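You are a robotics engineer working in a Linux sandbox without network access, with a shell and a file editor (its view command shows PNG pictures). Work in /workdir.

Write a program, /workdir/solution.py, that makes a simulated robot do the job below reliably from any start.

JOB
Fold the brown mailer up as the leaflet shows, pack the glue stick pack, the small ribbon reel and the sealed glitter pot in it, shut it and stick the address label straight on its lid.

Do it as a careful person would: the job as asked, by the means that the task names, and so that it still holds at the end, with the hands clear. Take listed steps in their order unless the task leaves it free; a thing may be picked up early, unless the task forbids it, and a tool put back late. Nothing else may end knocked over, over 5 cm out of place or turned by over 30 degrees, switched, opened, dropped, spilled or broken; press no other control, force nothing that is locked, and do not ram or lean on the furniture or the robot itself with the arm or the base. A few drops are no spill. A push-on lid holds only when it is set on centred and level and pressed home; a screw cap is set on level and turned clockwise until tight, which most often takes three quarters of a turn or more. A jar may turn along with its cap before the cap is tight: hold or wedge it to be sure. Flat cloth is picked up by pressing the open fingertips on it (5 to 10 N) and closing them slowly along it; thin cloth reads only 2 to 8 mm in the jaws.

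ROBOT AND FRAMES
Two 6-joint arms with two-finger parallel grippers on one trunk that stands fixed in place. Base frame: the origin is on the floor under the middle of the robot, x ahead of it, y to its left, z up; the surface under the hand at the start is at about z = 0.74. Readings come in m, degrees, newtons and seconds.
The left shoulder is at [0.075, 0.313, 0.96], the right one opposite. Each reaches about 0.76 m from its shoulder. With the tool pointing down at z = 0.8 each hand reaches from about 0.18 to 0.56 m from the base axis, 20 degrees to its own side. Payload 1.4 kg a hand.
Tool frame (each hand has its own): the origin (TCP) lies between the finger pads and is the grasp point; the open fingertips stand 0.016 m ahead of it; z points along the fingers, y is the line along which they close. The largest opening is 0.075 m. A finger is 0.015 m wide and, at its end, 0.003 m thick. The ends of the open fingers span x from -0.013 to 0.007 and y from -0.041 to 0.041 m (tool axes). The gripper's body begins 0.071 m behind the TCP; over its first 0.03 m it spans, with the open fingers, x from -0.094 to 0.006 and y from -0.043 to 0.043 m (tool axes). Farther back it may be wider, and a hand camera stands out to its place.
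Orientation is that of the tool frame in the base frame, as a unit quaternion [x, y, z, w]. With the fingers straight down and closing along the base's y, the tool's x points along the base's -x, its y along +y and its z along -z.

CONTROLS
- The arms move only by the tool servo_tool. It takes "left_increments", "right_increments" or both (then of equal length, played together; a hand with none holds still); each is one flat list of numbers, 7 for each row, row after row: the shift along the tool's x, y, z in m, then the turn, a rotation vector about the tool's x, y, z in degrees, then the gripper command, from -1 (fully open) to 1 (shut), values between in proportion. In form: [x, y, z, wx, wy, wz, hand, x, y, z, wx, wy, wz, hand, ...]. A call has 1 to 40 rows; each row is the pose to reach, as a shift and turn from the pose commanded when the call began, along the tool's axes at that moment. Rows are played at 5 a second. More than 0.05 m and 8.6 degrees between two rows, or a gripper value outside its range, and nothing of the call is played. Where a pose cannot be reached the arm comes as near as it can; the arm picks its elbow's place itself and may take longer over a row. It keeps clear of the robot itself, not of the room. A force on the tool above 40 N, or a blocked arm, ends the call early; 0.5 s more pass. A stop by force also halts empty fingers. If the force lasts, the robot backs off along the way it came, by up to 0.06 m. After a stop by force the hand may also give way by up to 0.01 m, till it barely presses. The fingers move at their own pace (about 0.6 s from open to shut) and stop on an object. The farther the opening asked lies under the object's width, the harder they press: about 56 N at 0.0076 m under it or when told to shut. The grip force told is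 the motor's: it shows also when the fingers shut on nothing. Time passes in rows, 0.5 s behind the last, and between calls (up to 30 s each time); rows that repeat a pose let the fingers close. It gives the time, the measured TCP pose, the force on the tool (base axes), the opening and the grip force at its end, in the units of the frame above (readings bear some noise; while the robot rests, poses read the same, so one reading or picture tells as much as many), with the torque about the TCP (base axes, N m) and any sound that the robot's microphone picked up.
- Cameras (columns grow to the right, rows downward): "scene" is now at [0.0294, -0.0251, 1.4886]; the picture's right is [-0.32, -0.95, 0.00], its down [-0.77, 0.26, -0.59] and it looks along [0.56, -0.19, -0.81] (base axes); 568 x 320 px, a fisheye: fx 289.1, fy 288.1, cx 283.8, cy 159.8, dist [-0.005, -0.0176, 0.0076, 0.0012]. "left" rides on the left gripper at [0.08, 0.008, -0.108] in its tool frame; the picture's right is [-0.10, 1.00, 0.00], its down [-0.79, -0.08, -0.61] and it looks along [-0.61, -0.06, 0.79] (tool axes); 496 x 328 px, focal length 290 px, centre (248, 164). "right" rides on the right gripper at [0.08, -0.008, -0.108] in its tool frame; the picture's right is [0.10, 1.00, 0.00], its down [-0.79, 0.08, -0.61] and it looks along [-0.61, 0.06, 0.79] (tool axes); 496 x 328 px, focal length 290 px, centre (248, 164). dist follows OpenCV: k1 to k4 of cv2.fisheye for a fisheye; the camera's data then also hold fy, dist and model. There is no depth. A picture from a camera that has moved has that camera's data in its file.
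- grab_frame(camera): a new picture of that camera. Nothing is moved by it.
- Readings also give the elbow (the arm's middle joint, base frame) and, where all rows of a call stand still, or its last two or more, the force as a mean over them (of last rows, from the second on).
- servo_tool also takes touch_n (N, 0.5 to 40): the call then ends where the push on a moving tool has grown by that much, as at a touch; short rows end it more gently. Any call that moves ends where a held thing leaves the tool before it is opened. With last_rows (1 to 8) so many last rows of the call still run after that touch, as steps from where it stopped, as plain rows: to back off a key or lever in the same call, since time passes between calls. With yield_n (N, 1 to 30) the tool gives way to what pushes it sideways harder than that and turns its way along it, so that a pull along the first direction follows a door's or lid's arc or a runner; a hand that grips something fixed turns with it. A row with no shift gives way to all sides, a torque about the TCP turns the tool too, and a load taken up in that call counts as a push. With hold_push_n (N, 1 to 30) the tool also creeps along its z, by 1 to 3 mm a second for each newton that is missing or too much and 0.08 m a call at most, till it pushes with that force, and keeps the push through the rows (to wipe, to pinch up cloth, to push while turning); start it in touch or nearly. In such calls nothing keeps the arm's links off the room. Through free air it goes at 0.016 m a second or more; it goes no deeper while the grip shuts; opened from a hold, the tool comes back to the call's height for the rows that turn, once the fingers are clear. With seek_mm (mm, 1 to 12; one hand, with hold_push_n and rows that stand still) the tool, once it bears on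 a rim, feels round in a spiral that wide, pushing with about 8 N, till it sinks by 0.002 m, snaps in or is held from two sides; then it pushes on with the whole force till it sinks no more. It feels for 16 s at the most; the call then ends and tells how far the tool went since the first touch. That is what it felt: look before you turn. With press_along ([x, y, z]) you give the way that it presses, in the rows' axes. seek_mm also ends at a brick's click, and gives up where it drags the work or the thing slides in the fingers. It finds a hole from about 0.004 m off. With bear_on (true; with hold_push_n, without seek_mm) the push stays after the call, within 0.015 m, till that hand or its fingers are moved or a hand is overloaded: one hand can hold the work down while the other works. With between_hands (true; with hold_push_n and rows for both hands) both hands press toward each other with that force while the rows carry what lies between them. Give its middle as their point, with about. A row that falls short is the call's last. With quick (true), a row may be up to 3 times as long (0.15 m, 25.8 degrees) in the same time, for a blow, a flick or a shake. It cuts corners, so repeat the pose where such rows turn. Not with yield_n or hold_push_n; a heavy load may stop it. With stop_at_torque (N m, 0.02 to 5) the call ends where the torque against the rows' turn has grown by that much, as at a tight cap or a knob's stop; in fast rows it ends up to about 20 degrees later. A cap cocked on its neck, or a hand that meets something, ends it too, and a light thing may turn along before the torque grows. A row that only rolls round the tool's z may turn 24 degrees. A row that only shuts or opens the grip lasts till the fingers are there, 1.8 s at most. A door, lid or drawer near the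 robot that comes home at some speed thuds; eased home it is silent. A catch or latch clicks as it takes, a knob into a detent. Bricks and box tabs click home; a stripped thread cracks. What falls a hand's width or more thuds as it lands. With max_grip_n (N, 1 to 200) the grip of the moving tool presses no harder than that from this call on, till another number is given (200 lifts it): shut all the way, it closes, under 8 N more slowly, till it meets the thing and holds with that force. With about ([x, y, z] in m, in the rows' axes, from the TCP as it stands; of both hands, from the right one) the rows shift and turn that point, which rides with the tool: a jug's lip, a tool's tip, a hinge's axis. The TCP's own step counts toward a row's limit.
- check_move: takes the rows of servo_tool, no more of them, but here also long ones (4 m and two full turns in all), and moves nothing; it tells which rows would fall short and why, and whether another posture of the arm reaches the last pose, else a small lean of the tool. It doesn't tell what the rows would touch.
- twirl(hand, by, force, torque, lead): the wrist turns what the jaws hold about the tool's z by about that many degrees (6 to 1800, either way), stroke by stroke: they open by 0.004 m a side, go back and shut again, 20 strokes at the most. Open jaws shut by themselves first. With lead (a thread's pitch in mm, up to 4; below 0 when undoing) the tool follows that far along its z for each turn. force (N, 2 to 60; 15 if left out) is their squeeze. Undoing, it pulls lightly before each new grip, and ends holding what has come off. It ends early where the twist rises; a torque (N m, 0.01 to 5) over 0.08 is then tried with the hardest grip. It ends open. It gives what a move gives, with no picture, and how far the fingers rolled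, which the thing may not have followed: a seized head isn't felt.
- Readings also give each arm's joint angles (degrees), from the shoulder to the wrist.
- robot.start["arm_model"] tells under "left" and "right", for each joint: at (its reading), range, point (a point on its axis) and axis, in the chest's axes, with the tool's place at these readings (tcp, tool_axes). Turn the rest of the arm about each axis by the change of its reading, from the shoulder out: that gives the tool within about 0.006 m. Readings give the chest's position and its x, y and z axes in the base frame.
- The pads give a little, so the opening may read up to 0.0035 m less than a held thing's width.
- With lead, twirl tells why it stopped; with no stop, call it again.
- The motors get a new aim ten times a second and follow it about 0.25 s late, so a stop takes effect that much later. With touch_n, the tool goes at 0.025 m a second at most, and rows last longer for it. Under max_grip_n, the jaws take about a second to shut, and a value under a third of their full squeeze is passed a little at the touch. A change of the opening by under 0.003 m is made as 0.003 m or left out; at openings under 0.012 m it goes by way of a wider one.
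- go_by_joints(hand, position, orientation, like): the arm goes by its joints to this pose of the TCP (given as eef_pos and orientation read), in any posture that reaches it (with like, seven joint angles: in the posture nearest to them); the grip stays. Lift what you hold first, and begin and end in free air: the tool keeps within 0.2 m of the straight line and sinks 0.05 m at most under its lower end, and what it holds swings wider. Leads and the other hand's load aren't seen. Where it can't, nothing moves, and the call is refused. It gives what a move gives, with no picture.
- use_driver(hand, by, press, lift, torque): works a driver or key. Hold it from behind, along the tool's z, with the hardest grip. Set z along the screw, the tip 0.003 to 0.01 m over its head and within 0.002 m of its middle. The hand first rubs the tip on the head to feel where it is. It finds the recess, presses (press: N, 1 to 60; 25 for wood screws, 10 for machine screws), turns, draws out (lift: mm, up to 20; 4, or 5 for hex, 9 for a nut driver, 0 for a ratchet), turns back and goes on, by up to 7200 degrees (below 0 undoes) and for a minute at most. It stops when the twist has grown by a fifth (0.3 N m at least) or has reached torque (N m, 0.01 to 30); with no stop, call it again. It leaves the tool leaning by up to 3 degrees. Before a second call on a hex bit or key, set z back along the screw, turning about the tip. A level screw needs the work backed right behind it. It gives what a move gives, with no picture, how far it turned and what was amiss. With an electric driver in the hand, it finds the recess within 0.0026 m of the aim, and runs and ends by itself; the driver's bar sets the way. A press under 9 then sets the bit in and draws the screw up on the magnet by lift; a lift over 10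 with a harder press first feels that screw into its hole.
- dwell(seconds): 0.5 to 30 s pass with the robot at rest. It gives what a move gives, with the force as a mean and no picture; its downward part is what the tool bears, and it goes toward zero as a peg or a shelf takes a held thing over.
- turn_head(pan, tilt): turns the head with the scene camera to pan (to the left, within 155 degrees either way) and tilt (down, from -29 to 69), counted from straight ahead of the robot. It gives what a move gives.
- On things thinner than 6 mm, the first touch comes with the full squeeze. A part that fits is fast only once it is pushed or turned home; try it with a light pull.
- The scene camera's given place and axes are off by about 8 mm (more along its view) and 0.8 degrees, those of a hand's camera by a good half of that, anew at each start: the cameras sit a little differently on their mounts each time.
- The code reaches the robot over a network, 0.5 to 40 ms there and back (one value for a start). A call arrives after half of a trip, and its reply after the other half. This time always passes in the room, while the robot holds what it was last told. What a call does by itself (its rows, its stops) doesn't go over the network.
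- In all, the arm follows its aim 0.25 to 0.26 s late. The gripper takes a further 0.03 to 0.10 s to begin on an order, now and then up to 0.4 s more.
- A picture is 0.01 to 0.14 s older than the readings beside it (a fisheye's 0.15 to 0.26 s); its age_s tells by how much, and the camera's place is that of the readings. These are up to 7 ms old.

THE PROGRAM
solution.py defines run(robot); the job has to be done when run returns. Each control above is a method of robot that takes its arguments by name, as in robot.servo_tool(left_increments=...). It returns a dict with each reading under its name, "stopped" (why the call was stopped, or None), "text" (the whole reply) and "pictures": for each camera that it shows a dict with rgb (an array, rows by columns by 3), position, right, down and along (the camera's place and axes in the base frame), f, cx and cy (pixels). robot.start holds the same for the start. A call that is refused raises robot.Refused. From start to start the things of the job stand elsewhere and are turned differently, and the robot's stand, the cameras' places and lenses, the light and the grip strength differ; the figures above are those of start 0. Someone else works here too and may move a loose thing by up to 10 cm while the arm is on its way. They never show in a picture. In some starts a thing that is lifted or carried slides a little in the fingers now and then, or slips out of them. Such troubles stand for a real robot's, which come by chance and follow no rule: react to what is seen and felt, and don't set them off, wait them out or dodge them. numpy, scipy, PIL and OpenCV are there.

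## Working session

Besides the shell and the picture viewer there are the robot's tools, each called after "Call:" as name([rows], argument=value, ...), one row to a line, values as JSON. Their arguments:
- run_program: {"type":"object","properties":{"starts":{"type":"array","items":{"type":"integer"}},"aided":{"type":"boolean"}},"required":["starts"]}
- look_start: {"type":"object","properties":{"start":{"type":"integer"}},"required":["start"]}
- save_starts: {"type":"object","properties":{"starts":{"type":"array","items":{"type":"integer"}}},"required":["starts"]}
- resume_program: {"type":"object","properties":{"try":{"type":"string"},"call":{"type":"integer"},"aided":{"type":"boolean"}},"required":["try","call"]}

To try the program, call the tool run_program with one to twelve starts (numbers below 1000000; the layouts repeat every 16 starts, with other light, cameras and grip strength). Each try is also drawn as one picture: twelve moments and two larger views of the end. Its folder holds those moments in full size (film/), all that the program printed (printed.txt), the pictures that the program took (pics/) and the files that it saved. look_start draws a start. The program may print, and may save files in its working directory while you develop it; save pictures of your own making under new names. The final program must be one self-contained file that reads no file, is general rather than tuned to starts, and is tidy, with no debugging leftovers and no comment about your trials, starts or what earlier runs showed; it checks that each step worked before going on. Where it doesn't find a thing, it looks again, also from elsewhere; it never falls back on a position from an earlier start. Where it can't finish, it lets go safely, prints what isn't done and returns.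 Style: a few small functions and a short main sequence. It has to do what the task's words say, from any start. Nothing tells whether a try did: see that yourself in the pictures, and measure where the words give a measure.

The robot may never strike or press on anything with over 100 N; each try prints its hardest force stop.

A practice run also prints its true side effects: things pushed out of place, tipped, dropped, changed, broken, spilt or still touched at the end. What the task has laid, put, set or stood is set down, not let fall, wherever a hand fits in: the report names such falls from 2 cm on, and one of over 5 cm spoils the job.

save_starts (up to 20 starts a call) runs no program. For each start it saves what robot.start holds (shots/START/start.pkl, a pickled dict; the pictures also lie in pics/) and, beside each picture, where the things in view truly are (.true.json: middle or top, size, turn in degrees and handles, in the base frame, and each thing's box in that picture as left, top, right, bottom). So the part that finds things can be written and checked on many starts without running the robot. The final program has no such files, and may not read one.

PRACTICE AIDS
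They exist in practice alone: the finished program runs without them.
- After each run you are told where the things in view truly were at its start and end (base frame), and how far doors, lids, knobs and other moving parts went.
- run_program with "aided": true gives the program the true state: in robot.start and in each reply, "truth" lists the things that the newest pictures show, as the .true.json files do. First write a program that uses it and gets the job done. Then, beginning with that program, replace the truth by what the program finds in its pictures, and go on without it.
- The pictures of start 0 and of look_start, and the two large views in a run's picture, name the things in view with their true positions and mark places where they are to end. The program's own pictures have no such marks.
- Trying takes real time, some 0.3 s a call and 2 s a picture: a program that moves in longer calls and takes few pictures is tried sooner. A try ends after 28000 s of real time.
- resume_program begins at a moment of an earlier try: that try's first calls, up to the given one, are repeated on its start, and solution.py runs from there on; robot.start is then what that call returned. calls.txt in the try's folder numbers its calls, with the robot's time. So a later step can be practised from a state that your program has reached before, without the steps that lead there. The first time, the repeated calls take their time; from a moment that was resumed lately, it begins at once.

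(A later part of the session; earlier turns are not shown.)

View /workdir/v/m0.png

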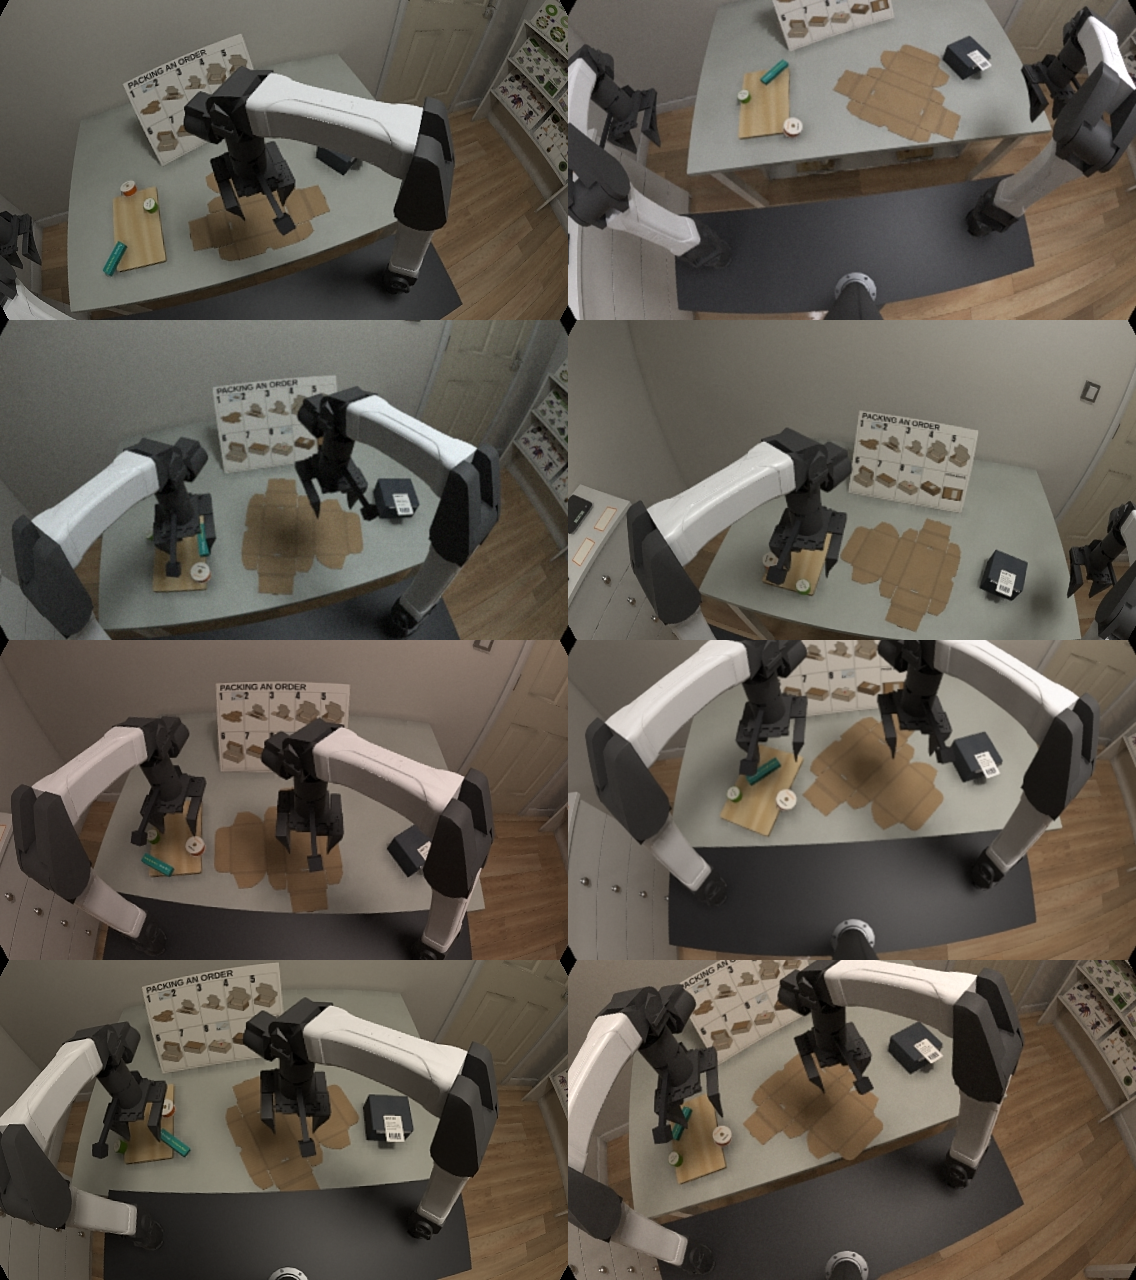

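View /workdir/v/m1.png

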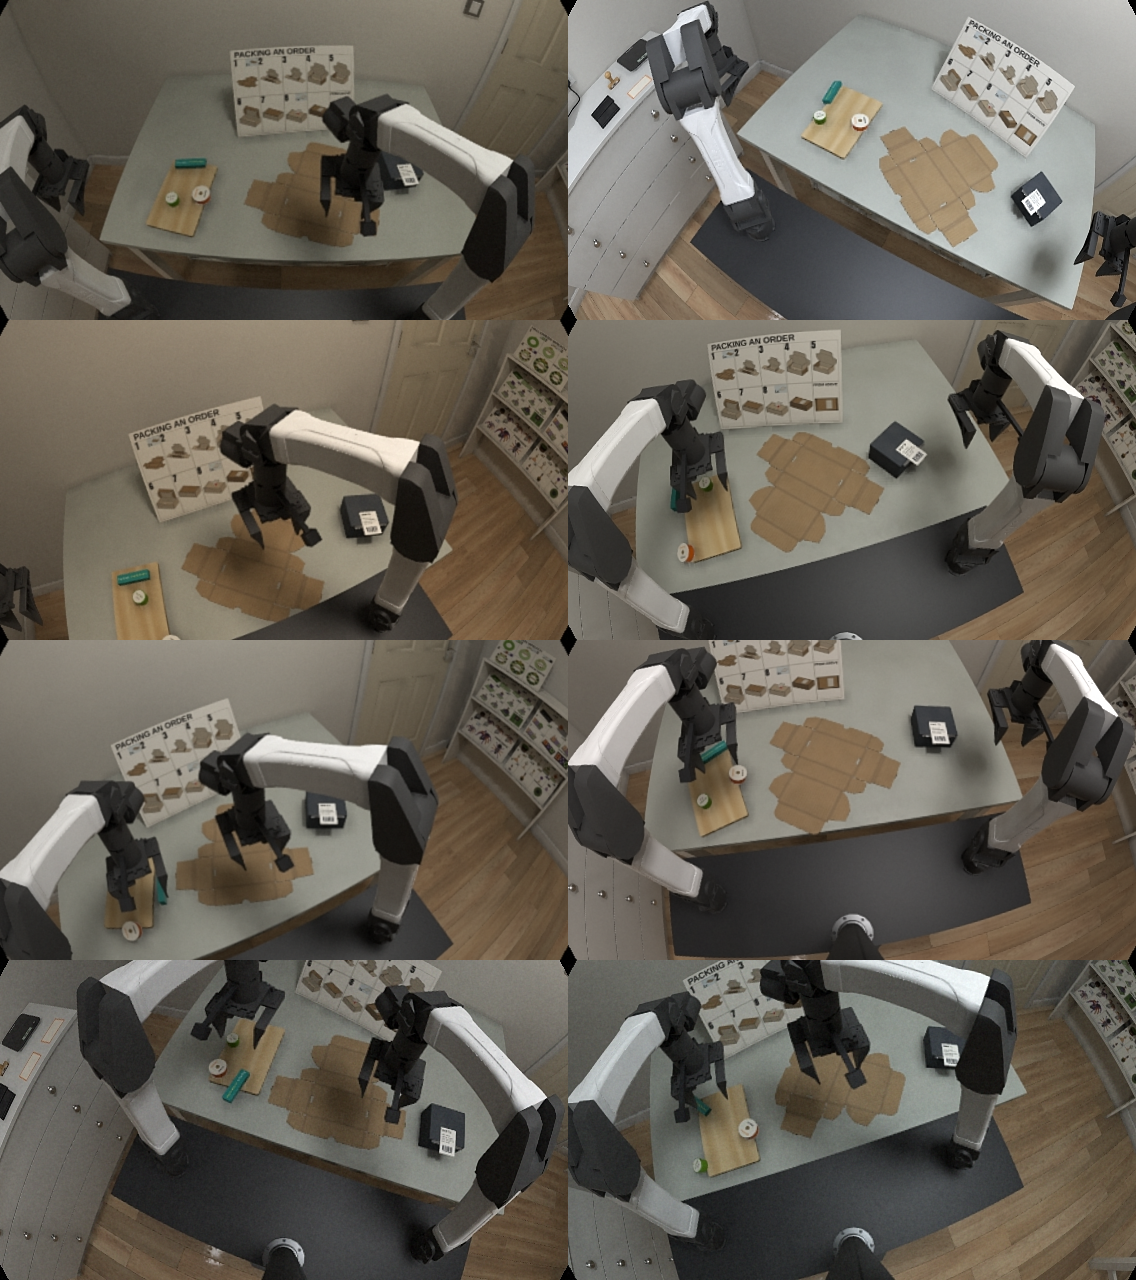

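```bash
cd /workdir; python3 -c "
import json
for i in range(16):
    th={}
    for c in ['scene','left','right']:
        for t in json.load(open(f'shots/{i}/pics/000_{c}.true.json'))['things']: th[t['name']]=t
    print('==',i)
    for n,t in th.items():
        if 'moves' in t: continue
        print('  ',n,{k:v for k,v in t.items() if k not in('name','box')})
"; python3 -c "
import json
for t in json.load(open('/workdir/shots/9/pics/000_scene.true.json'))['things']: print(t)"
```

```text
== 0
   brown mailer {'centre': [0.37, -0.067, 0.741], 'size': [0.176, 0.103, 0.003], 'yaw': -91.0, 'tilt': 0, 'foot_top_z': [0.74, 0.743]}
   glue stick pack {'centre': [0.353, 0.374, 0.761], 'size': [0.104, 0.028, 0.018], 'yaw': 141.0, 'tilt': 0, 'foot_top_z': [0.752, 0.77]}
   brown mailer inside {'top': [0.374, -0.067, 0.743], 'size': [0.132, 0.076], 'yaw': -91.0}
   small ribbon reel {'centre': [0.579, 0.309, 0.76], 'size': [0.054, 0.054, 0.024], 'yaw': 126.0, 'tilt': 18, 'foot_top_z': [0.737, 0.783]}
   sealed glitter pot {'centre': [0.491, 0.235, 0.765], 'size': [0.04, 0.04, 0.026], 'yaw': 174.0, 'tilt': 0, 'foot_top_z': [0.752, 0.778]}
== 1
   brown mailer {'centre': [0.471, -0.197, 0.741], 'size': [0.176, 0.103, 0.003], 'yaw': -123.0, 'tilt': 0, 'foot_top_z': [0.74, 0.743]}
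   glue stick pack {'centre': [0.633, 0.179, 0.761], 'size': [0.104, 0.028, 0.018], 'yaw': -46.0, 'tilt': 0, 'foot_top_z': [0.752, 0.77]}
   brown mailer inside {'top': [0.474, -0.199, 0.743], 'size': [0.132, 0.076], 'yaw': -123.0}
   small ribbon reel {'centre': [0.413, 0.123, 0.76], 'size': [0.054, 0.054, 0.024], 'yaw': -8.0, 'tilt': 19, 'foot_top_z': [0.739, 0.782]}
   sealed glitter pot {'centre': [0.549, 0.278, 0.765], 'size': [0.04, 0.04, 0.026], 'yaw': -108.0, 'tilt': 0, 'foot_top_z': [0.752, 0.778]}
   address label {'centre': [0.565, -0.491, 0.815], 'size': [0.05, 0.075, 0.0], 'yaw': -65.0, 'tilt': 0, 'foot_top_z': [0.815, 0.816]}
   order parts board {'centre': [0.532, 0.213, 0.746], 'size': [0.159, 0.249, 0.012], 'yaw': -91.0, 'tilt': 0, 'foot_top_z': [0.74, 0.752]}
   label feeder {'centre': [0.606, -0.472, 0.777], 'size': [0.12, 0.118, 0.075], 'yaw': -65.0, 'tilt': 0, 'foot_top_z': [0.74, 0.815]}
== 2
   brown mailer {'centre': [0.447, -0.11, 0.741], 'size': [0.176, 0.103, 0.003], 'yaw': 163.0, 'tilt': 0, 'foot_top_z': [0.74, 0.743]}
   glue stick pack {'centre': [0.453, 0.117, 0.761], 'size': [0.104, 0.028, 0.018], 'yaw': 0.0, 'tilt': 0, 'foot_top_z': [0.752, 0.77]}
   brown mailer inside {'top': [0.446, -0.114, 0.743], 'size': [0.132, 0.076], 'yaw': 163.0}
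   small ribbon reel {'centre': [0.348, 0.133, 0.764], 'size': [0.054, 0.054, 0.024], 'yaw': 65.0, 'tilt': 0, 'foot_top_z': [0.752, 0.776]}
   sealed glitter pot {'centre': [0.504, 0.278, 0.76], 'size': [0.04, 0.04, 0.026], 'yaw': 90.0, 'tilt': 26, 'foot_top_z': [0.739, 0.782]}
   address label {'centre': [0.395, -0.485, 0.815], 'size': [0.05, 0.075, 0.0], 'yaw': -103.0, 'tilt': 0, 'foot_top_z': [0.815, 0.816]}
   order parts board {'centre': [0.436, 0.193, 0.746], 'size': [0.159, 0.249, 0.012], 'yaw': -96.0, 'tilt': 0, 'foot_top_z': [0.74, 0.752]}
== 3
   brown mailer {'centre': [0.501, -0.127, 0.741], 'size': [0.176, 0.103, 0.003], 'yaw': -15.0, 'tilt': 0, 'foot_top_z': [0.74, 0.743]}
   glue stick pack {'centre': [0.599, 0.298, 0.761], 'size': [0.104, 0.028, 0.018], 'yaw': 120.0, 'tilt': 0, 'foot_top_z': [0.752, 0.77]}
   brown mailer inside {'top': [0.502, -0.123, 0.743], 'size': [0.132, 0.076], 'yaw': -15.0}
   small ribbon reel {'centre': [0.427, 0.323, 0.764], 'size': [0.054, 0.054, 0.024], 'yaw': -173.0, 'tilt': 0, 'foot_top_z': [0.752, 0.776]}
   sealed glitter pot {'centre': [0.367, 0.205, 0.765], 'size': [0.04, 0.04, 0.026], 'yaw': -139.0, 'tilt': 0, 'foot_top_z': [0.752, 0.778]}
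   address label {'centre': [0.436, -0.366, 0.815], 'size': [0.05, 0.075, 0.0], 'yaw': -110.0, 'tilt': 0, 'foot_top_z': [0.815, 0.816]}
   label feeder {'centre': [0.479, -0.381, 0.777], 'size': [0.12, 0.118, 0.075], 'yaw': -110.0, 'tilt': 0, 'foot_top_z': [0.74, 0.815]}
   order parts board {'centre': [0.482, 0.251, 0.746], 'size': [0.159, 0.249, 0.012], 'yaw': -92.0, 'tilt': 0, 'foot_top_z': [0.74, 0.752]}
== 4
   brown mailer {'centre': [0.392, -0.023, 0.741], 'size': [0.176, 0.103, 0.003], 'yaw': 8.0, 'tilt': 0, 'foot_top_z': [0.74, 0.743]}
   glue stick pack {'centre': [0.285, 0.384, 0.761], 'size': [0.104, 0.028, 0.018], 'yaw': 71.0, 'tilt': 0, 'foot_top_z': [0.752, 0.77]}
   brown mailer inside {'top': [0.392, -0.019, 0.743], 'size': [0.132, 0.076], 'yaw': 8.0}
   small ribbon reel {'centre': [0.352, 0.276, 0.764], 'size': [0.054, 0.054, 0.024], 'yaw': -121.0, 'tilt': 0, 'foot_top_z': [0.752, 0.776]}
   sealed glitter pot {'centre': [0.372, 0.421, 0.765], 'size': [0.04, 0.04, 0.026], 'yaw': -106.0, 'tilt': 0, 'foot_top_z': [0.752, 0.778]}
   address label {'centre': [0.322, -0.377, 0.815], 'size': [0.05, 0.075, 0.0], 'yaw': -59.0, 'tilt': 0, 'foot_top_z': [0.815, 0.816]}
   order parts board {'centre': [0.388, 0.352, 0.746], 'size': [0.159, 0.249, 0.012], 'yaw': -79.0, 'tilt': 0, 'foot_top_z': [0.74, 0.752]}
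== 5
   brown mailer {'centre': [0.433, -0.063, 0.741], 'size': [0.176, 0.103, 0.003], 'yaw': 133.0, 'tilt': 0, 'foot_top_z': [0.74, 0.743]}
   glue stick pack {'centre': [0.402, 0.225, 0.761], 'size': [0.104, 0.028, 0.018], 'yaw': -56.0, 'tilt': 0, 'foot_top_z': [0.752, 0.77]}
   brown mailer inside {'top': [0.43, -0.065, 0.743], 'size': [0.132, 0.076], 'yaw': 133.0}
   small ribbon reel {'centre': [0.309, 0.156, 0.761], 'size': [0.054, 0.054, 0.024], 'yaw': -132.0, 'tilt': 21, 'foot_top_z': [0.737, 0.785]}
   sealed glitter pot {'centre': [0.333, 0.304, 0.765], 'size': [0.04, 0.04, 0.026], 'yaw': -148.0, 'tilt': 0, 'foot_top_z': [0.752, 0.778]}
   address label {'centre': [0.361, -0.404, 0.815], 'size': [0.05, 0.075, 0.0], 'yaw': -75.0, 'tilt': 0, 'foot_top_z': [0.815, 0.816]}
   order parts board {'centre': [0.359, 0.231, 0.746], 'size': [0.159, 0.249, 0.012], 'yaw': -113.0, 'tilt': 0, 'foot_top_z': [0.74, 0.752]}
== 6
   brown mailer {'centre': [0.35, 0.024, 0.741], 'size': [0.176, 0.103, 0.003], 'yaw': -157.0, 'tilt': 0, 'foot_top_z': [0.74, 0.743]}
   glue stick pack {'centre': [0.328, 0.304, 0.76], 'size': [0.104, 0.028, 0.018], 'yaw': -124.0, 'tilt': 13, 'foot_top_z': [0.74, 0.779]}
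   brown mailer inside {'top': [0.351, 0.02, 0.743], 'size': [0.132, 0.076], 'yaw': -157.0}
   small ribbon reel {'centre': [0.437, 0.34, 0.764], 'size': [0.054, 0.054, 0.024], 'yaw': 0.0, 'tilt': 0, 'foot_top_z': [0.752, 0.776]}
   sealed glitter pot {'centre': [0.318, 0.482, 0.76], 'size': [0.04, 0.04, 0.026], 'yaw': -146.0, 'tilt': 25, 'foot_top_z': [0.737, 0.784]}
   address label {'centre': [0.319, -0.298, 0.815], 'size': [0.05, 0.075, 0.0], 'yaw': -94.0, 'tilt': 0, 'foot_top_z': [0.815, 0.816]}
   order parts board {'centre': [0.401, 0.399, 0.746], 'size': [0.159, 0.249, 0.012], 'yaw': -83.0, 'tilt': 0, 'foot_top_z': [0.74, 0.752]}
== 7
   brown mailer {'centre': [0.453, -0.046, 0.741], 'size': [0.176, 0.103, 0.003], 'yaw': 117.0, 'tilt': 0, 'foot_top_z': [0.74, 0.743]}
   glue stick pack {'centre': [0.464, 0.342, 0.761], 'size': [0.104, 0.028, 0.018], 'yaw': 144.0, 'tilt': 0, 'foot_top_z': [0.752, 0.77]}
   brown mailer inside {'top': [0.449, -0.048, 0.743], 'size': [0.132, 0.076], 'yaw': 117.0}
   small ribbon reel {'centre': [0.378, 0.214, 0.76], 'size': [0.054, 0.054, 0.024], 'yaw': -48.0, 'tilt': 19, 'foot_top_z': [0.736, 0.784]}
   sealed glitter pot {'centre': [0.355, 0.373, 0.765], 'size': [0.04, 0.04, 0.026], 'yaw': 120.0, 'tilt': 0, 'foot_top_z': [0.752, 0.778]}
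   address label {'centre': [0.41, -0.413, 0.815], 'size': [0.05, 0.075, 0.0], 'yaw': -74.0, 'tilt': 0, 'foot_top_z': [0.815, 0.816]}
== 8
   brown mailer {'centre': [0.435, -0.078, 0.741], 'size': [0.176, 0.103, 0.003], 'yaw': -104.0, 'tilt': 0, 'foot_top_z': [0.74, 0.743]}
   glue stick pack {'centre': [0.566, 0.317, 0.761], 'size': [0.104, 0.028, 0.018], 'yaw': -85.0, 'tilt': 0, 'foot_top_z': [0.752, 0.77]}
   brown mailer inside {'top': [0.438, -0.078, 0.743], 'size': [0.132, 0.076], 'yaw': -104.0}
   small ribbon reel {'centre': [0.447, 0.254, 0.764], 'size': [0.054, 0.054, 0.024], 'yaw': -3.0, 'tilt': 0, 'foot_top_z': [0.752, 0.776]}
   sealed glitter pot {'centre': [0.425, 0.342, 0.765], 'size': [0.04, 0.04, 0.026], 'yaw': -71.0, 'tilt': 0, 'foot_top_z': [0.752, 0.778]}
   address label {'centre': [0.511, -0.366, 0.815], 'size': [0.05, 0.075, 0.0], 'yaw': -82.0, 'tilt': 0, 'foot_top_z': [0.815, 0.816]}
== 9
   brown mailer {'centre': [0.428, 0.02, 0.741], 'size': [0.176, 0.103, 0.003], 'yaw': -122.0, 'tilt': 0, 'foot_top_z': [0.74, 0.743]}
   glue stick pack {'centre': [0.567, 0.437, 0.757], 'size': [0.104, 0.028, 0.018], 'yaw': -169.0, 'tilt': 21, 'foot_top_z': [0.74, 0.774]}
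   brown mailer inside {'top': [0.431, 0.018, 0.743], 'size': [0.132, 0.076], 'yaw': -122.0}
   small ribbon reel {'centre': [0.495, 0.286, 0.764], 'size': [0.054, 0.054, 0.024], 'yaw': 36.0, 'tilt': 0, 'foot_top_z': [0.752, 0.776]}
   sealed glitter pot {'centre': [0.448, 0.405, 0.765], 'size': [0.04, 0.04, 0.026], 'yaw': 146.0, 'tilt': 0, 'foot_top_z': [0.752, 0.778]}
   address label {'centre': [0.488, -0.289, 0.815], 'size': [0.05, 0.075, 0.0], 'yaw': -122.0, 'tilt': 0, 'foot_top_z': [0.815, 0.816]}
   label feeder {'centre': [0.527, -0.314, 0.777], 'size': [0.12, 0.118, 0.075], 'yaw': -122.0, 'tilt': 0, 'foot_top_z': [0.74, 0.815]}
   order parts board {'centre': [0.49, 0.346, 0.746], 'size': [0.159, 0.249, 0.012], 'yaw': -90.0, 'tilt': 0, 'foot_top_z': [0.74, 0.752]}
== 10
   brown mailer {'centre': [0.334, -0.08, 0.741], 'size': [0.176, 0.103, 0.003], 'yaw': -132.0, 'tilt': 0, 'foot_top_z': [0.74, 0.743]}
   glue stick pack {'centre': [0.442, 0.246, 0.761], 'size': [0.104, 0.028, 0.018], 'yaw': -96.0, 'tilt': 0, 'foot_top_z': [0.752, 0.77]}
   brown mailer inside {'top': [0.337, -0.083, 0.743], 'size': [0.132, 0.076], 'yaw': -132.0}
   small ribbon reel {'centre': [0.218, 0.183, 0.76], 'size': [0.054, 0.054, 0.024], 'yaw': 42.0, 'tilt': 20, 'foot_top_z': [0.74, 0.781]}
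   sealed glitter pot {'centre': [0.372, 0.235, 0.765], 'size': [0.04, 0.04, 0.026], 'yaw': -140.0, 'tilt': 0, 'foot_top_z': [0.752, 0.778]}
   address label {'centre': [0.312, -0.443, 0.815], 'size': [0.05, 0.075, 0.0], 'yaw': -110.0, 'tilt': 0, 'foot_top_z': [0.815, 0.816]}
== 11
   brown mailer {'centre': [0.447, -0.06, 0.741], 'size': [0.176, 0.103, 0.003], 'yaw': 43.0, 'tilt': 0, 'foot_top_z': [0.74, 0.743]}
   glue stick pack {'centre': [0.493, 0.396, 0.754], 'size': [0.104, 0.028, 0.018], 'yaw': 174.0, 'tilt': 90, 'foot_top_z': [0.74, 0.768]}
   brown mailer inside {'top': [0.445, -0.057, 0.743], 'size': [0.132, 0.076], 'yaw': 43.0}
   small ribbon reel {'centre': [0.292, 0.367, 0.761], 'size': [0.054, 0.054, 0.024], 'yaw': -98.0, 'tilt': 22, 'foot_top_z': [0.738, 0.784]}
   sealed glitter pot {'centre': [0.489, 0.279, 0.765], 'size': [0.04, 0.04, 0.026], 'yaw': 4.0, 'tilt': 0, 'foot_top_z': [0.752, 0.778]}
   address label {'centre': [0.387, -0.323, 0.815], 'size': [0.05, 0.075, 0.0], 'yaw': -59.0, 'tilt': 0, 'foot_top_z': [0.815, 0.816]}
   order parts board {'centre': [0.393, 0.284, 0.746], 'size': [0.159, 0.249, 0.012], 'yaw': -86.0, 'tilt': 0, 'foot_top_z': [0.74, 0.752]}
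   label feeder {'centre': [0.426, -0.299, 0.777], 'size': [0.12, 0.118, 0.075], 'yaw': -59.0, 'tilt': 0, 'foot_top_z': [0.74, 0.815]}
== 12
   brown mailer {'centre': [0.41, -0.102, 0.741], 'size': [0.176, 0.103, 0.003], 'yaw': -108.0, 'tilt': 0, 'foot_top_z': [0.74, 0.743]}
   glue stick pack {'centre': [0.448, 0.138, 0.754], 'size': [0.104, 0.028, 0.018], 'yaw': -11.0, 'tilt': 90, 'foot_top_z': [0.74, 0.768]}
   brown mailer inside {'top': [0.414, -0.103, 0.743], 'size': [0.132, 0.076], 'yaw': -108.0}
   small ribbon reel {'centre': [0.347, 0.259, 0.76], 'size': [0.054, 0.054, 0.024], 'yaw': -1.0, 'tilt': 19, 'foot_top_z': [0.738, 0.782]}
   sealed glitter pot {'centre': [0.562, 0.225, 0.765], 'size': [0.04, 0.04, 0.026], 'yaw': 119.0, 'tilt': 0, 'foot_top_z': [0.752, 0.778]}
   address label {'centre': [0.428, -0.39, 0.815], 'size': [0.05, 0.075, 0.0], 'yaw': -118.0, 'tilt': 0, 'foot_top_z': [0.815, 0.816]}
== 13
   brown mailer {'centre': [0.459, -0.019, 0.741], 'size': [0.176, 0.103, 0.003], 'yaw': 58.0, 'tilt': 0, 'foot_top_z': [0.74, 0.743]}
   glue stick pack {'centre': [0.516, 0.359, 0.761], 'size': [0.104, 0.028, 0.018], 'yaw': 117.0, 'tilt': 0, 'foot_top_z': [0.752, 0.77]}
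   brown mailer inside {'top': [0.456, -0.017, 0.743], 'size': [0.132, 0.076], 'yaw': 58.0}
   small ribbon reel {'centre': [0.42, 0.268, 0.761], 'size': [0.054, 0.054, 0.024], 'yaw': 2.0, 'tilt': 21, 'foot_top_z': [0.738, 0.784]}
   sealed glitter pot {'centre': [0.349, 0.375, 0.765], 'size': [0.04, 0.04, 0.026], 'yaw': 128.0, 'tilt': 0, 'foot_top_z': [0.752, 0.778]}
   address label {'centre': [0.439, -0.329, 0.815], 'size': [0.05, 0.075, 0.0], 'yaw': -97.0, 'tilt': 0, 'foot_top_z': [0.815, 0.816]}
   order parts board {'centre': [0.389, 0.352, 0.746], 'size': [0.159, 0.249, 0.012], 'yaw': -73.0, 'tilt': 0, 'foot_top_z': [0.74, 0.752]}
   label feeder {'centre': [0.484, -0.334, 0.777], 'size': [0.12, 0.118, 0.075], 'yaw': -97.0, 'tilt': 0, 'foot_top_z': [0.74, 0.815]}
== 14
   brown mailer {'centre': [0.38, -0.017, 0.741], 'size': [0.176, 0.103, 0.003], 'yaw': -87.0, 'tilt': 0, 'foot_top_z': [0.74, 0.743]}
   glue stick pack {'centre': [0.333, 0.278, 0.761], 'size': [0.104, 0.028, 0.018], 'yaw': 171.0, 'tilt': 0, 'foot_top_z': [0.752, 0.77]}
   brown mailer inside {'top': [0.384, -0.017, 0.743], 'size': [0.132, 0.076], 'yaw': -87.0}
   small ribbon reel {'centre': [0.367, 0.35, 0.764], 'size': [0.054, 0.054, 0.024], 'yaw': -15.0, 'tilt': 0, 'foot_top_z': [0.752, 0.776]}
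   sealed glitter pot {'centre': [0.476, 0.353, 0.765], 'size': [0.04, 0.04, 0.026], 'yaw': -123.0, 'tilt': 0, 'foot_top_z': [0.752, 0.778]}
   address label {'centre': [0.352, -0.329, 0.815], 'size': [0.05, 0.075, 0.0], 'yaw': -85.0, 'tilt': 0, 'foot_top_z': [0.815, 0.816]}
== 15
   brown mailer {'centre': [0.442, -0.064, 0.741], 'size': [0.176, 0.103, 0.003], 'yaw': 144.0, 'tilt': 0, 'foot_top_z': [0.74, 0.743]}
   glue stick pack {'centre': [0.464, 0.322, 0.761], 'size': [0.104, 0.028, 0.018], 'yaw': -142.0, 'tilt': 0, 'foot_top_z': [0.752, 0.77]}
   brown mailer inside {'top': [0.44, -0.068, 0.743], 'size': [0.132, 0.076], 'yaw': 144.0}
   small ribbon reel {'centre': [0.326, 0.173, 0.764], 'size': [0.054, 0.054, 0.024], 'yaw': 40.0, 'tilt': 0, 'foot_top_z': [0.752, 0.776]}
   sealed glitter pot {'centre': [0.271, 0.342, 0.759], 'size': [0.04, 0.04, 0.026], 'yaw': -40.0, 'tilt': 21, 'foot_top_z': [0.737, 0.782]}
   address label {'centre': [0.339, -0.434, 0.815], 'size': [0.05, 0.075, 0.0], 'yaw': -111.0, 'tilt': 0, 'foot_top_z': [0.815, 0.816]}
   order parts board {'centre': [0.36, 0.247, 0.746], 'size': [0.159, 0.249, 0.012], 'yaw': -89.0, 'tilt': 0, 'foot_top_z': [0.74, 0.752]}
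{'name': 'brown mailer', 'centre': [0.428, 0.02, 0.741], 'size': [0.176, 0.103, 0.003], 'yaw': -122.0, 'tilt': 0, 'foot_top_z': [0.74, 0.743], 'box': [329, 152, 390, 216]}
{'name': 'glue stick pack', 'centre': [0.567, 0.437, 0.757], 'size': [0.104, 0.028, 0.018], 'yaw': -169.0, 'tilt': 21, 'foot_top_z': [0.74, 0.774], 'box': [254, 81, 275, 104]}
{'name': 'brown mailer inside', 'top': [0.431, 0.018, 0.743], 'size': [0.132, 0.076], 'yaw': -122.0}
{'name': 'small ribbon reel', 'centre': [0.495, 0.286, 0.764], 'size': [0.054, 0.054, 0.024], 'yaw': 36.0, 'tilt': 0, 'foot_top_z': [0.752, 0.776], 'box': [284, 114, 301, 132]}
{'name': 'sealed glitter pot', 'centre': [0.448, 0.405, 0.765], 'size': [0.04, 0.04, 0.026], 'yaw': 146.0, 'tilt': 0, 'foot_top_z': [0.752, 0.778], 'box': [245, 111, 259, 125]}
{'name': 'address label', 'centre': [0.488, -0.289, 0.815], 'size': [0.05, 0.075, 0.0], 'yaw': -122.0, 'tilt': 0, 'foot_top_z': [0.815, 0.816], 'box': [452, 188, 478, 216]}
{'name': 'label feeder', 'centre': [0.527, -0.314, 0.777], 'size': [0.12, 0.118, 0.075], 'yaw': -122.0, 'tilt': 0, 'foot_top_z': [0.74, 0.815], 'box': [440, 170, 496, 230]}
{'name': 'brown mailer right inner wall', 'centre': [0.336, -0.128, 0.741], 'handles': [[0.326, -0.143, 0.741]], 'moves': 'turns', 'axis': [-0.85, 0.53, 0.0], 'pivot': [0.349, -0.106, 0.741], 'now': -0.0, 'shut_open': [90.0, 0.0], 'box': [373, 215, 411, 248]}
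{'name': 'brown mailer right wall top', 'centre': [0.351, -0.103, 0.741], 'moves': 'turns', 'axis': [-0.85, 0.53, 0.0], 'pivot': [0.353, -0.1, 0.741], 'now': -0.0, 'shut_open': [90.0, 0.0], 'box': [373, 215, 401, 233]}
{'name': 'order parts board', 'centre': [0.49, 0.346, 0.746], 'size': [0.159, 0.249, 0.012], 'yaw': -90.0, 'tilt': 0, 'foot_top_z': [0.74, 0.752], 'box': [233, 86, 315, 160]}
{'name': 'brown mailer right back ear', 'centre': [0.436, -0.112, 0.741], 'handles': [[0.424, -0.124, 0.741]], 'moves': 'turns', 'axis': [-0.85, 0.53, 0.0], 'pivot': [0.45, -0.094, 0.741], 'now': 0.0, 'shut_open': [90.0, 0.0], 'box': [390, 189, 409, 210]}
{'name': 'brown mailer right outer wall', 'centre': [0.367, -0.078, 0.741], 'moves': 'turns', 'axis': [-0.85, 0.53, 0.0], 'pivot': [0.381, -0.055, 0.741], 'now': -0.0, 'shut_open': [90.0, 0.0], 'box': [361, 198, 402, 232]}
{'name': 'brown mailer right lid wing', 'centre': [0.509, -0.144, 0.741], 'handles': [[0.509, -0.164, 0.741]], 'moves': 'turns', 'axis': [-0.85, 0.53, 0.0], 'pivot': [0.517, -0.126, 0.741], 'now': 0.0, 'shut_open': [90.0, 0.0], 'box': [402, 174, 428, 193]}
{'name': 'brown mailer right front ear', 'centre': [0.306, -0.031, 0.741], 'handles': [[0.3, -0.047, 0.741]], 'moves': 'turns', 'axis': [-0.85, 0.53, 0.0], 'pivot': [0.316, -0.011, 0.741], 'now': -0.0, 'shut_open': [90.0, 0.0], 'box': [347, 215, 369, 235]}
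```

```bash
cd /workdir; python3 -c "
import cv2
im=cv2.imread('shots/9/pics/000_scene.png')
cv2.imwrite('v/a.png',cv2.resize(im[0:260,290:530],None,fx=5,fy=5,interpolation=cv2.INTER_CUBIC))
"
```

```text
(no output)
```

View /workdir/v/a.png

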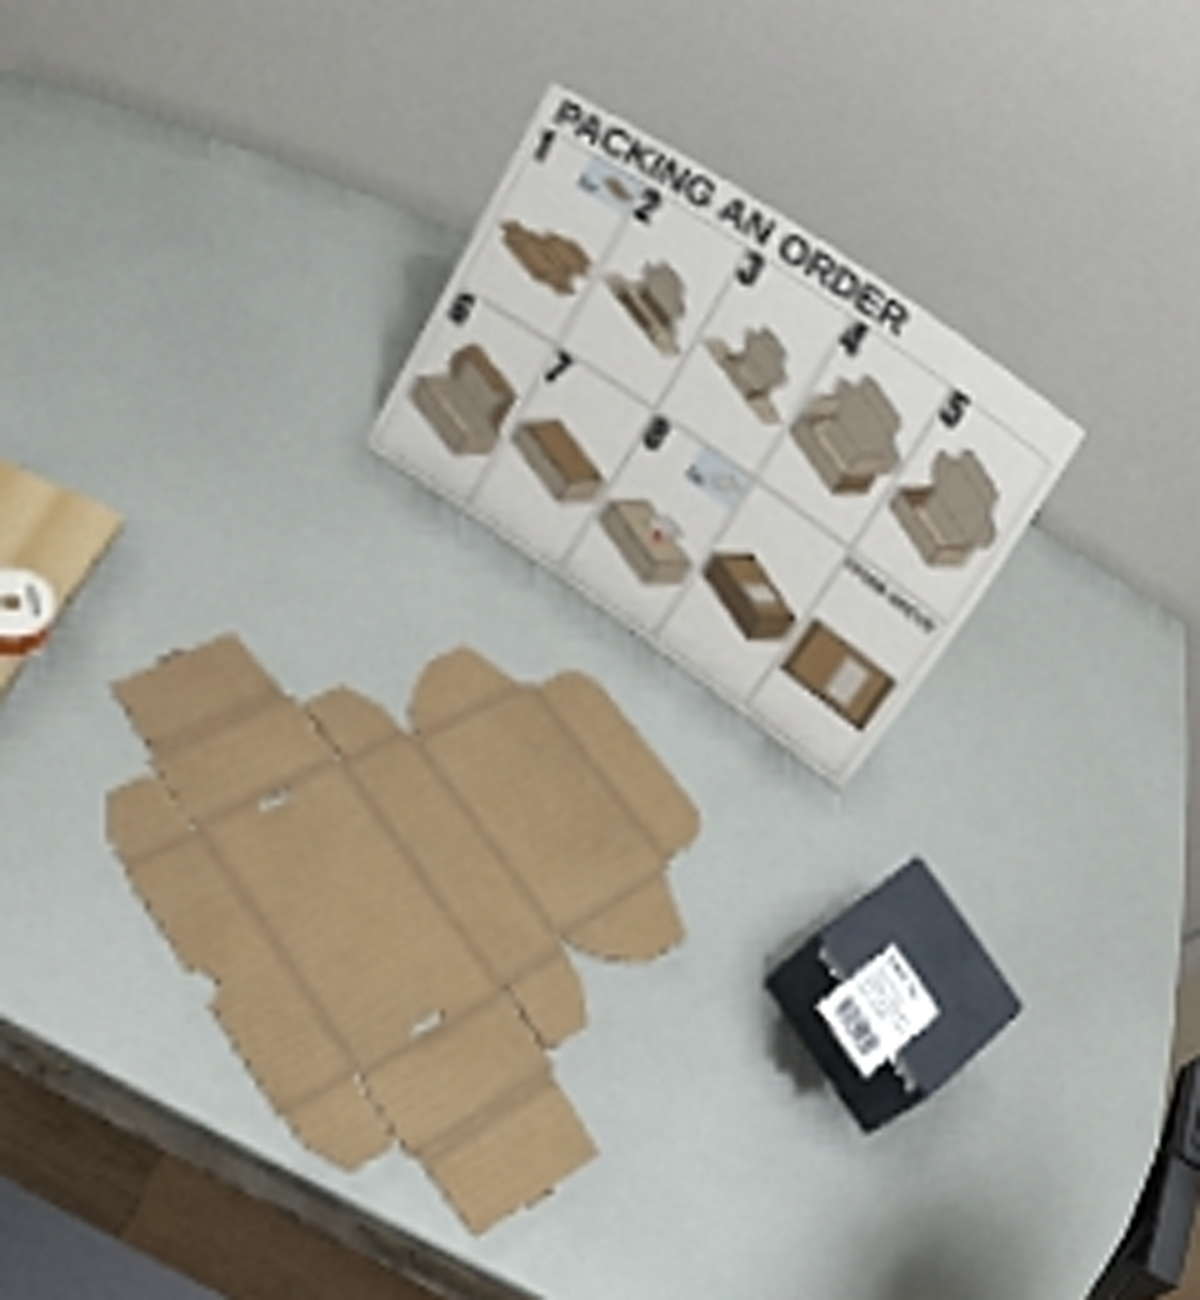

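```bash
mkdir -p /workdir/dev && cd /workdir && cat > dev/base0.py <<'EOF'
import numpy as np, cv2, os, json, pickle
from scipy.spatial.transform import Rotation as Rot, Slerp

def unit(v):
    v=np.asarray(v,float); return v/np.linalg.norm(v)
def frame(z, x):
    z=unit(z); x=np.asarray(x,float); x=unit(x-z*(x@z)); return np.column_stack([x,np.cross(z,x),z])
DOWN=np.diag([-1.,1,-1])
def Rz(a): return Rot.from_euler('z',a,degrees=True).as_matrix()
def Ry(a): return Rot.from_euler('y',a,degrees=True).as_matrix()
def Rx(a): return Rot.from_euler('x',a,degrees=True).as_matrix()
class Bot:
    def __init__(s, robot):
        s.r=robot; s.last=robot.start
        s.cmd={h:s.pose(h) for h in('left','right')}
        s.g={'left':-1,'right':-1}
    def pose(s,h):
        return np.array(s.last[h+'_eef_pos']), Rot.from_quat(s.last[h+'_orientation']).as_matrix()
    def rows(s,h,p,R,step=0.04,turn=8,n=None):
        p0,R0=s.cmd[h]
        rv=Rot.from_matrix(R0.T@R).as_rotvec(degrees=True); d=R0.T@(p-p0)
        n=n or int(max(1,np.ceil(np.linalg.norm(d)/step),np.ceil(np.linalg.norm(rv)/turn)))
        return [[*(d*k/n),*(rv*k/n),s.g[h]] for k in range(1,n+1)]
    def move(s,h,p,R=None,g=None,hold=0,step=0.04,**kw):
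        p=np.array(p,float); R=s.cmd[h][1] if R is None else R
        if g is not None: s.g[h]=g
        rows=s.rows(h,p,R,step); rows+= [rows[-1]]*hold
        s.last=s.r.servo_tool(**{h+'_increments':[float(v) for r in rows for v in r]},**kw)
        s.cmd[h]=(p,R)
        if s.last['stopped']: print('STOP',s.last['stopped'])
        q,Q=s.pose(h)
        print(h,'err mm',np.round((q-p)*1000,1),'deg',np.round(Rot.from_matrix(Q@R.T).as_rotvec(degrees=True),1),'F',s.last[h+'_contact_force'],'J',s.last[h+'_joint angles'])
        return s.last
EOF
cat dev/base0.py > solution.py; cat >> solution.py <<'EOF'
def run(robot):
    print(os.getcwd(), os.listdir('.'), os.path.exists('/workdir/dev'))
    b=Bot(robot)
    print([m for m in dir(robot) if not m.startswith('_')])
    for t in robot.start['truth']: print(t)
    r=b.move('right',[0.3,-0.35,1.0],DOWN)
    print(r['text']); print(r.keys(), r['pictures'].keys())
    r=robot.turn_head(pan=0,tilt=50); print(r['text'], r['pictures'].keys())
    r=robot.grab_frame(camera='scene'); print(r['text'],r.keys())
    for t in r['truth']: print(t)
    # hand camera upside down; look ahead
    for p in ([0.52,-0.05,0.92],[0.60,-0.10,0.90],[0.60,0.0,0.90],[0.60,-0.18,0.90]):
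        b.move('right',p,Ry(-25)@DOWN)
        robot.grab_frame(camera='right')
    b.move('right',[0.35,-0.02,0.95],Ry(25)@DOWN)
    r=robot.grab_frame(camera='right')
    for t in r['truth']: print(t)
    robot.grab_frame(camera='scene')
EOF
```

```text
(no output)
```

Call:
run_program(starts=[9], aided=true)

```text
start 9: the program ran to its end; ended at 10 s after 14 calls; force stops 0; side effects: none; picture: runs/003_start9/film.png
truly, at the start (base frame, m): brown mailer middle [0.428, 0.02, 0.741], turned -122.0 degrees; glue stick pack middle [0.567, 0.437, 0.757], turned -169.0 degrees; brown mailer inside top [0.431, 0.018, 0.743], turned -122.0 degrees; small ribbon reel middle [0.495, 0.286, 0.764], turned 36.0 degrees; sealed glitter pot middle [0.448, 0.405, 0.765], turned 146.0 degrees; address label middle [0.488, -0.289, 0.815], turned -122.0 degrees; label feeder middle [0.527, -0.314, 0.777], turned -122.0 degrees; brown mailer right inner wall middle [0.336, -0.128, 0.741], turned to -0.0 degrees (shut 90.0, open 0.0); brown mailer right wall top middle [0.351, -0.103, 0.741], turned to -0.0 degrees (shut 90.0, open 0.0); order parts board middle [0.49, 0.346, 0.746], turned -90.0 degrees; brown mailer right back ear middle [0.436, -0.112, 0.741], turned to 0.0 degrees (shut 90.0, open 0.0); brown mailer right outer wall middle [0.367, -0.078, 0.741], turned to -0.0 degrees (shut 90.0, open 0.0); brown mailer right lid wing middle [0.509, -0.144, 0.741], turned to 0.0 degrees (shut 90.0, open 0.0); brown mailer right front ear middle [0.306, -0.031, 0.741], turned to -0.0 degrees (shut 90.0, open 0.0)
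truly, at the end (base frame, m): brown mailer middle [0.428, 0.02, 0.741], turned -122.0 degrees; glue stick pack middle [0.567, 0.437, 0.757], turned -169.0 degrees; brown mailer inside top [0.431, 0.018, 0.743], turned -122.0 degrees; small ribbon reel middle [0.495, 0.286, 0.764], turned 36.0 degrees; sealed glitter pot middle [0.448, 0.405, 0.765], turned 146.0 degrees; address label middle [0.488, -0.289, 0.815], turned -122.0 degrees; brown mailer right back ear middle [0.436, -0.112, 0.741], turned to 0.0 degrees (shut 90.0, open 0.0); brown mailer right inner wall middle [0.336, -0.128, 0.741], turned to -0.0 degrees (shut 90.0, open 0.0); brown mailer right wall top middle [0.351, -0.103, 0.741], turned to -0.0 degrees (shut 90.0, open 0.0); brown mailer right outer wall middle [0.367, -0.078, 0.741], turned to -0.0 degrees (shut 90.0, open 0.0); brown mailer right lid wing middle [0.509, -0.144, 0.741], turned to 0.0 degrees (shut 90.0, open 0.0); brown mailer right front ear middle [0.306, -0.031, 0.741], turned to -0.0 degrees (shut 90.0, open 0.0); brown mailer back wall middle [0.494, -0.021, 0.741], turned to -0.0 degrees (shut 90.0, open 0.0); label feeder middle [0.527, -0.314, 0.777], turned -122.0 degrees; brown mailer lid middle [0.559, -0.062, 0.741], turned to -0.0 degrees (shut 90.0, open 0.0); brown mailer front wall middle [0.362, 0.061, 0.741], turned to 0.0 degrees (shut 90.0, open 0.0)
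truly, parts that move: brown mailer right inner wall turns from 90 (shut) to 0 (open) degrees: -0 at the start, -0 to -0 on the way, -0 at the end; brown mailer right wall top turns from 90 (shut) to 0 (open) degrees: -0 at the start, -0 to -0 on the way, -0 at the end; brown mailer right back ear turns from 90 (shut) to 0 (open) degrees: 0 at the start, 0 to 0 on the way, 0 at the end; brown mailer right outer wall turns from 90 (shut) to 0 (open) degrees: -0 at the start, -0 to -0 on the way, -0 at the end; brown mailer right lid wing turns from 90 (shut) to 0 (open) degrees: 0 at the start, 0 to 0 on the way, 0 at the end; brown mailer right front ear turns from 90 (shut) to 0 (open) degrees: -0 at the start, -0 to -0 on the way, -0 at the end; brown mailer back wall turns from 90 (shut) to 0 (open) degrees: -0 at the start, -0 to -0 on the way, -0 at the end; brown mailer lid turns from 90 (shut) to 0 (open) degrees: -0 at the start, -0 to -0 on the way, -0 at the end
: [0.431, 0.018, 0.743], 'size': [0.132, 0.076], 'yaw': -122.0}
{'name': 'small ribbon reel', 'centre': [0.495, 0.286, 0.764], 'size': [0.054, 0.054, 0.024], 'yaw': 36.0, 'tilt': 0, 'foot_top_z': [0.752, 0.776]}
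{'name': 'sealed glitter pot', 'centre': [0.448, 0.405, 0.765], 'size': [0.04, 0.04, 0.026], 'yaw': 146.0, 'tilt': 0, 'foot_top_z': [0.752, 0.778]}
{'name': 'address label', 'centre': [0.488, -0.289, 0.815], 'size': [0.05, 0.075, 0.0], 'yaw': -122.0, 'tilt': 0, 'foot_top_z': [0.815, 0.816]}
{'name': 'brown mailer right back ear', 'centre': [0.436, -0.112, 0.741], 'handles': [[0.424, -0.124, 0.741]], 'moves': 'turns', 'axis': [-0.85, 0.53, 0.0], 'pivot': [0.45, -0.094, 0.741], 'now': 0.0, 'shut_open': [90.0, 0.0]}
{'name': 'brown mailer right inner wall', 'centre': [0.336, -0.128, 0.741], 'handles': [[0.326, -0.143, 0.741]], 'moves': 'turns', 'axis': [-0.85, 0.53, 0.0], 'pivot': [0.349, -0.106, 0.741], 'now': -0.0, 'shut_open': [90.0, 0.0]}
{'name': 'brown mailer right wall top', 'centre': [0.351, -0.103, 0.741], 'moves': 'turns', 'axis': [-0.85, 0.53, 0.0], 'pivot': [0.353, -0.1, 0.741], 'now': -0.0, 'shut_open': [90.0, 0.0]}
{'name': 'brown mailer right outer wall', 'centre': [0.367, -0.078, 0.741], 'moves': 'turns', 'axis': [-0.85, 0.53, 0.0], 'pivot': [0.381, -0.055, 0.741], 'now': -0.0, 'shut_open': [90.0, 0.0]}
{'name': 'brown mailer right lid wing', 'centre': [0.509, -0.144, 0.741], 'handles': [[0.509, -0.164, 0.741]], 'moves': 'turns', 'axis': [-0.85, 0.53, 0.0], 'pivot': [0.517, -0.126, 0.741], 'now': 0.0, 'shut_open': [90.0, 0.0]}
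{'name': 'brown mailer right front ear', 'centre': [0.306, -0.031, 0.741], 'handles': [[0.3, -0.047, 0.741]], 'moves': 'turns', 'axis': [-0.85, 0.53, 0.0], 'pivot': [0.316, -0.011, 0.741], 'now': -0.0, 'shut_open': [90.0, 0.0]}
{'name': 'brown mailer back wall', 'centre': [0.494, -0.021, 0.741], 'moves': 'turns', 'axis': [-0.53, -0.85, 0.0], 'pivot': [0.471, -0.007, 0.741], 'now': -0.0, 'shut_open': [90.0, 0.0]}
{'name': 'label feeder', 'centre': [0.527, -0.314, 0.777], 'size': [0.12, 0.118, 0.075], 'yaw': -122.0, 'tilt': 0, 'foot_top_z': [0.74, 0.815]}
{'name': 'brown mailer lid', 'centre': [0.559, -0.062, 0.741], 'moves': 'turns', 'axis': [-0.53, -0.85, 0.0], 'pivot': [0.516, -0.035, 0.741], 'now': -0.0, 'shut_open': [90.0, 0.0]}
{'name': 'brown mailer front wall', 'centre': [0.362, 0.061, 0.741], 'moves': 'turns', 'axis': [0.53, 0.85, 0.0], 'pivot': [0.384, 0.047, 0.741], 'now': 0.0, 'shut_open': [90.0, 0.0]}
```

```bash
cd /workdir; ls -R runs/003_start9 | head -60; cut -c1-260 runs/003_start9/printed.txt | grep -v "^{'name" ; cat runs/003_start9/calls.txt
```

```text
runs/003_start9:
calls.txt
film
film.png
pics
printed.txt
solution.py

runs/003_start9/film:
00_0s.png
01_0s.png
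02_2s.png
03_2s.png
04_2s.png
05_9s.png
06_9s.png
07_10s.png
08_10s.png
09_10s.png
10_10s.png
11_10s.png

runs/003_start9/pics:
000_left.json
000_left.png
000_right.json
000_right.png
000_scene.json
000_scene.png
003_scene.json
003_scene.png
005_right.json
005_right.png
007_right.json
007_right.png
009_right.json
009_right.png
012_right.json
012_right.png
014_right.json
014_right.png
015_scene.json
015_scene.png
/workdir/runs/003_start9 ['.link', 'solution.py', 'printed.txt', 'pics'] True
['Refused', 'start']
right err mm [-2.   0.9 -2.9] deg [-0.1  0.3  0.1] F [-0.2, -0.4, -1.5] J [-9.8, 3.5, 0.0, 97.2, 79.7, 90.2, -9.8]
time_s: 0.9
left_eef_pos: [0.2586, 0.5873, 0.9566]
left_orientation: [-0.002, 1.0, 0.006, -0.003]
left_contact_force: [0.1, -0.7, -0.8]
left_moment: [0.03, -0.03, 0.01]
left_grip_width: 0.0751
left_finger_force: 0.1
left_joint angles: [-49.5, 22.8, 0.0, 82.4, 74.4, 90.7, -49.4]
left_elbow: [0.139, 0.3929, 1.2031]
right_eef_pos: [0.298, -0.3491, 0.9971]
right_orientation: [-0.001, 1.0, -0.001, -0.003]
right_contact_force: [-0.2, -0.4, -1.5]
right_moment: [-0.04, -0.06, 0.05]
right_grip_width: 0.0751
right_finger_force: 0.1
right_joint angles: [-9.8, 3.5, 0.0, 97.2, 79.7, 90.2, -9.8]
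right_elbow: [0.0948, -0.3058, 1.224]
right joints allow a turn about the tool's z of: [130.0, -110.0]
chest position: [-0.0001, 0.0001, 0.96]
chest axes: [[1.0, 0.0, 0.0], [0.0, 1.0, 0.0], [0.0, 0.0, 1.0]]
head pan, tilt: [30.6, 60.3]
dict_keys(['stopped', 'text', 'time_s', 'left_eef_pos', 'left_orientation', 'left_contact_force', 'left_moment', 'left_grip_width', 'left_finger_force', 'left_joint angles', 'left_elbow', 'right_eef_pos', 'right_orientation', 'right_contact_force', 'right_mome
time_s: 2.3
left_eef_pos: [0.2588, 0.5871, 0.9566]
left_orientation: [-0.001, 1.0, 0.006, -0.003]
left_contact_force: [0.0, -0.3, 0.1]
left_moment: [-0.01, 0.05, 0.01]
left_grip_width: 0.0751
left_finger_force: 0.0
left_joint angles: [-49.5, 22.8, 0.0, 82.4, 74.4, 90.7, -49.4]
left_elbow: [0.139, 0.3929, 1.2031]
right_eef_pos: [0.298, -0.3492, 0.997]
right_orientation: [-0.001, 1.0, -0.001, -0.003]
right_contact_force: [-1.0, 0.0, -0.6]
right_moment: [-0.01, -0.01, 0.03]
right_grip_width: 0.0751
right_finger_force: 0.0
right_joint angles: [-9.8, 3.5, 0.0, 97.2, 79.7, 90.1, -9.8]
right_elbow: [0.0961, -0.306, 1.224]
chest position: [-0.0001, 0.0001, 0.96]
chest axes: [[1.0, 0.0, 0.0], [0.0, 1.0, 0.0], [0.0, 0.0, 1.0]]
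head pan, tilt: [0.1, 50.1] dict_keys([])
taken dict_keys(['stopped', 'text', 'taken', 'truth', 'pictures'])
right err mm [-2.   0.1 -0.3] deg [0.2 0.2 0.2] F [-4.2, -2.8, -1.2] J [30.2, 48.2, 0.0, 50.6, 59.3, 102.0, 27.8]
right err mm [-21.1   7.6   0.7] deg [-0.4  0.5 -0.4] F [-0.5, 0.6, 1.5] J [23.1, 69.6, 0.0, 13.9, 73.9, 99.8, 21.4]
right err mm [-15.5 -87.4  15.6] deg [ 0.7 -2.1 -0.2] F [-1.2, -1.4, 1.5] J [23.3, 67.1, 0.0, 16.3, 71.2, 99.8, 21.5]
right err mm [-30.  -88.7  -6. ] deg [-0.2  1.5 -0.2] F [0.6, 0.6, -0.6] J [3.8, 44.2, 0.0, 63.5, 48.9, 91.8, 3.6]
right err mm [  53.8 -138.2  -14.8] deg [  0.2 -15.6   0.4] F [4.8, 1.2, 1.4] J [18.9, 42.2, 0.0, 59.3, 87.3, 86.9, 18.2]
1 0.9 s servo_tool
2 2.3 s turn_head
3 2.3 s grab_frame
4 5.0 s servo_tool
5 5.0 s grab_frame
6 6.4 s servo_tool
7 6.4 s grab_frame
8 7.1 s servo_tool
9 7.1 s grab_frame
10 8.6 s servo_tool
11 8.6 s grab_frame
12 10.4 s servo_tool
13 10.4 s grab_frame
14 10.4 s grab_frame
```

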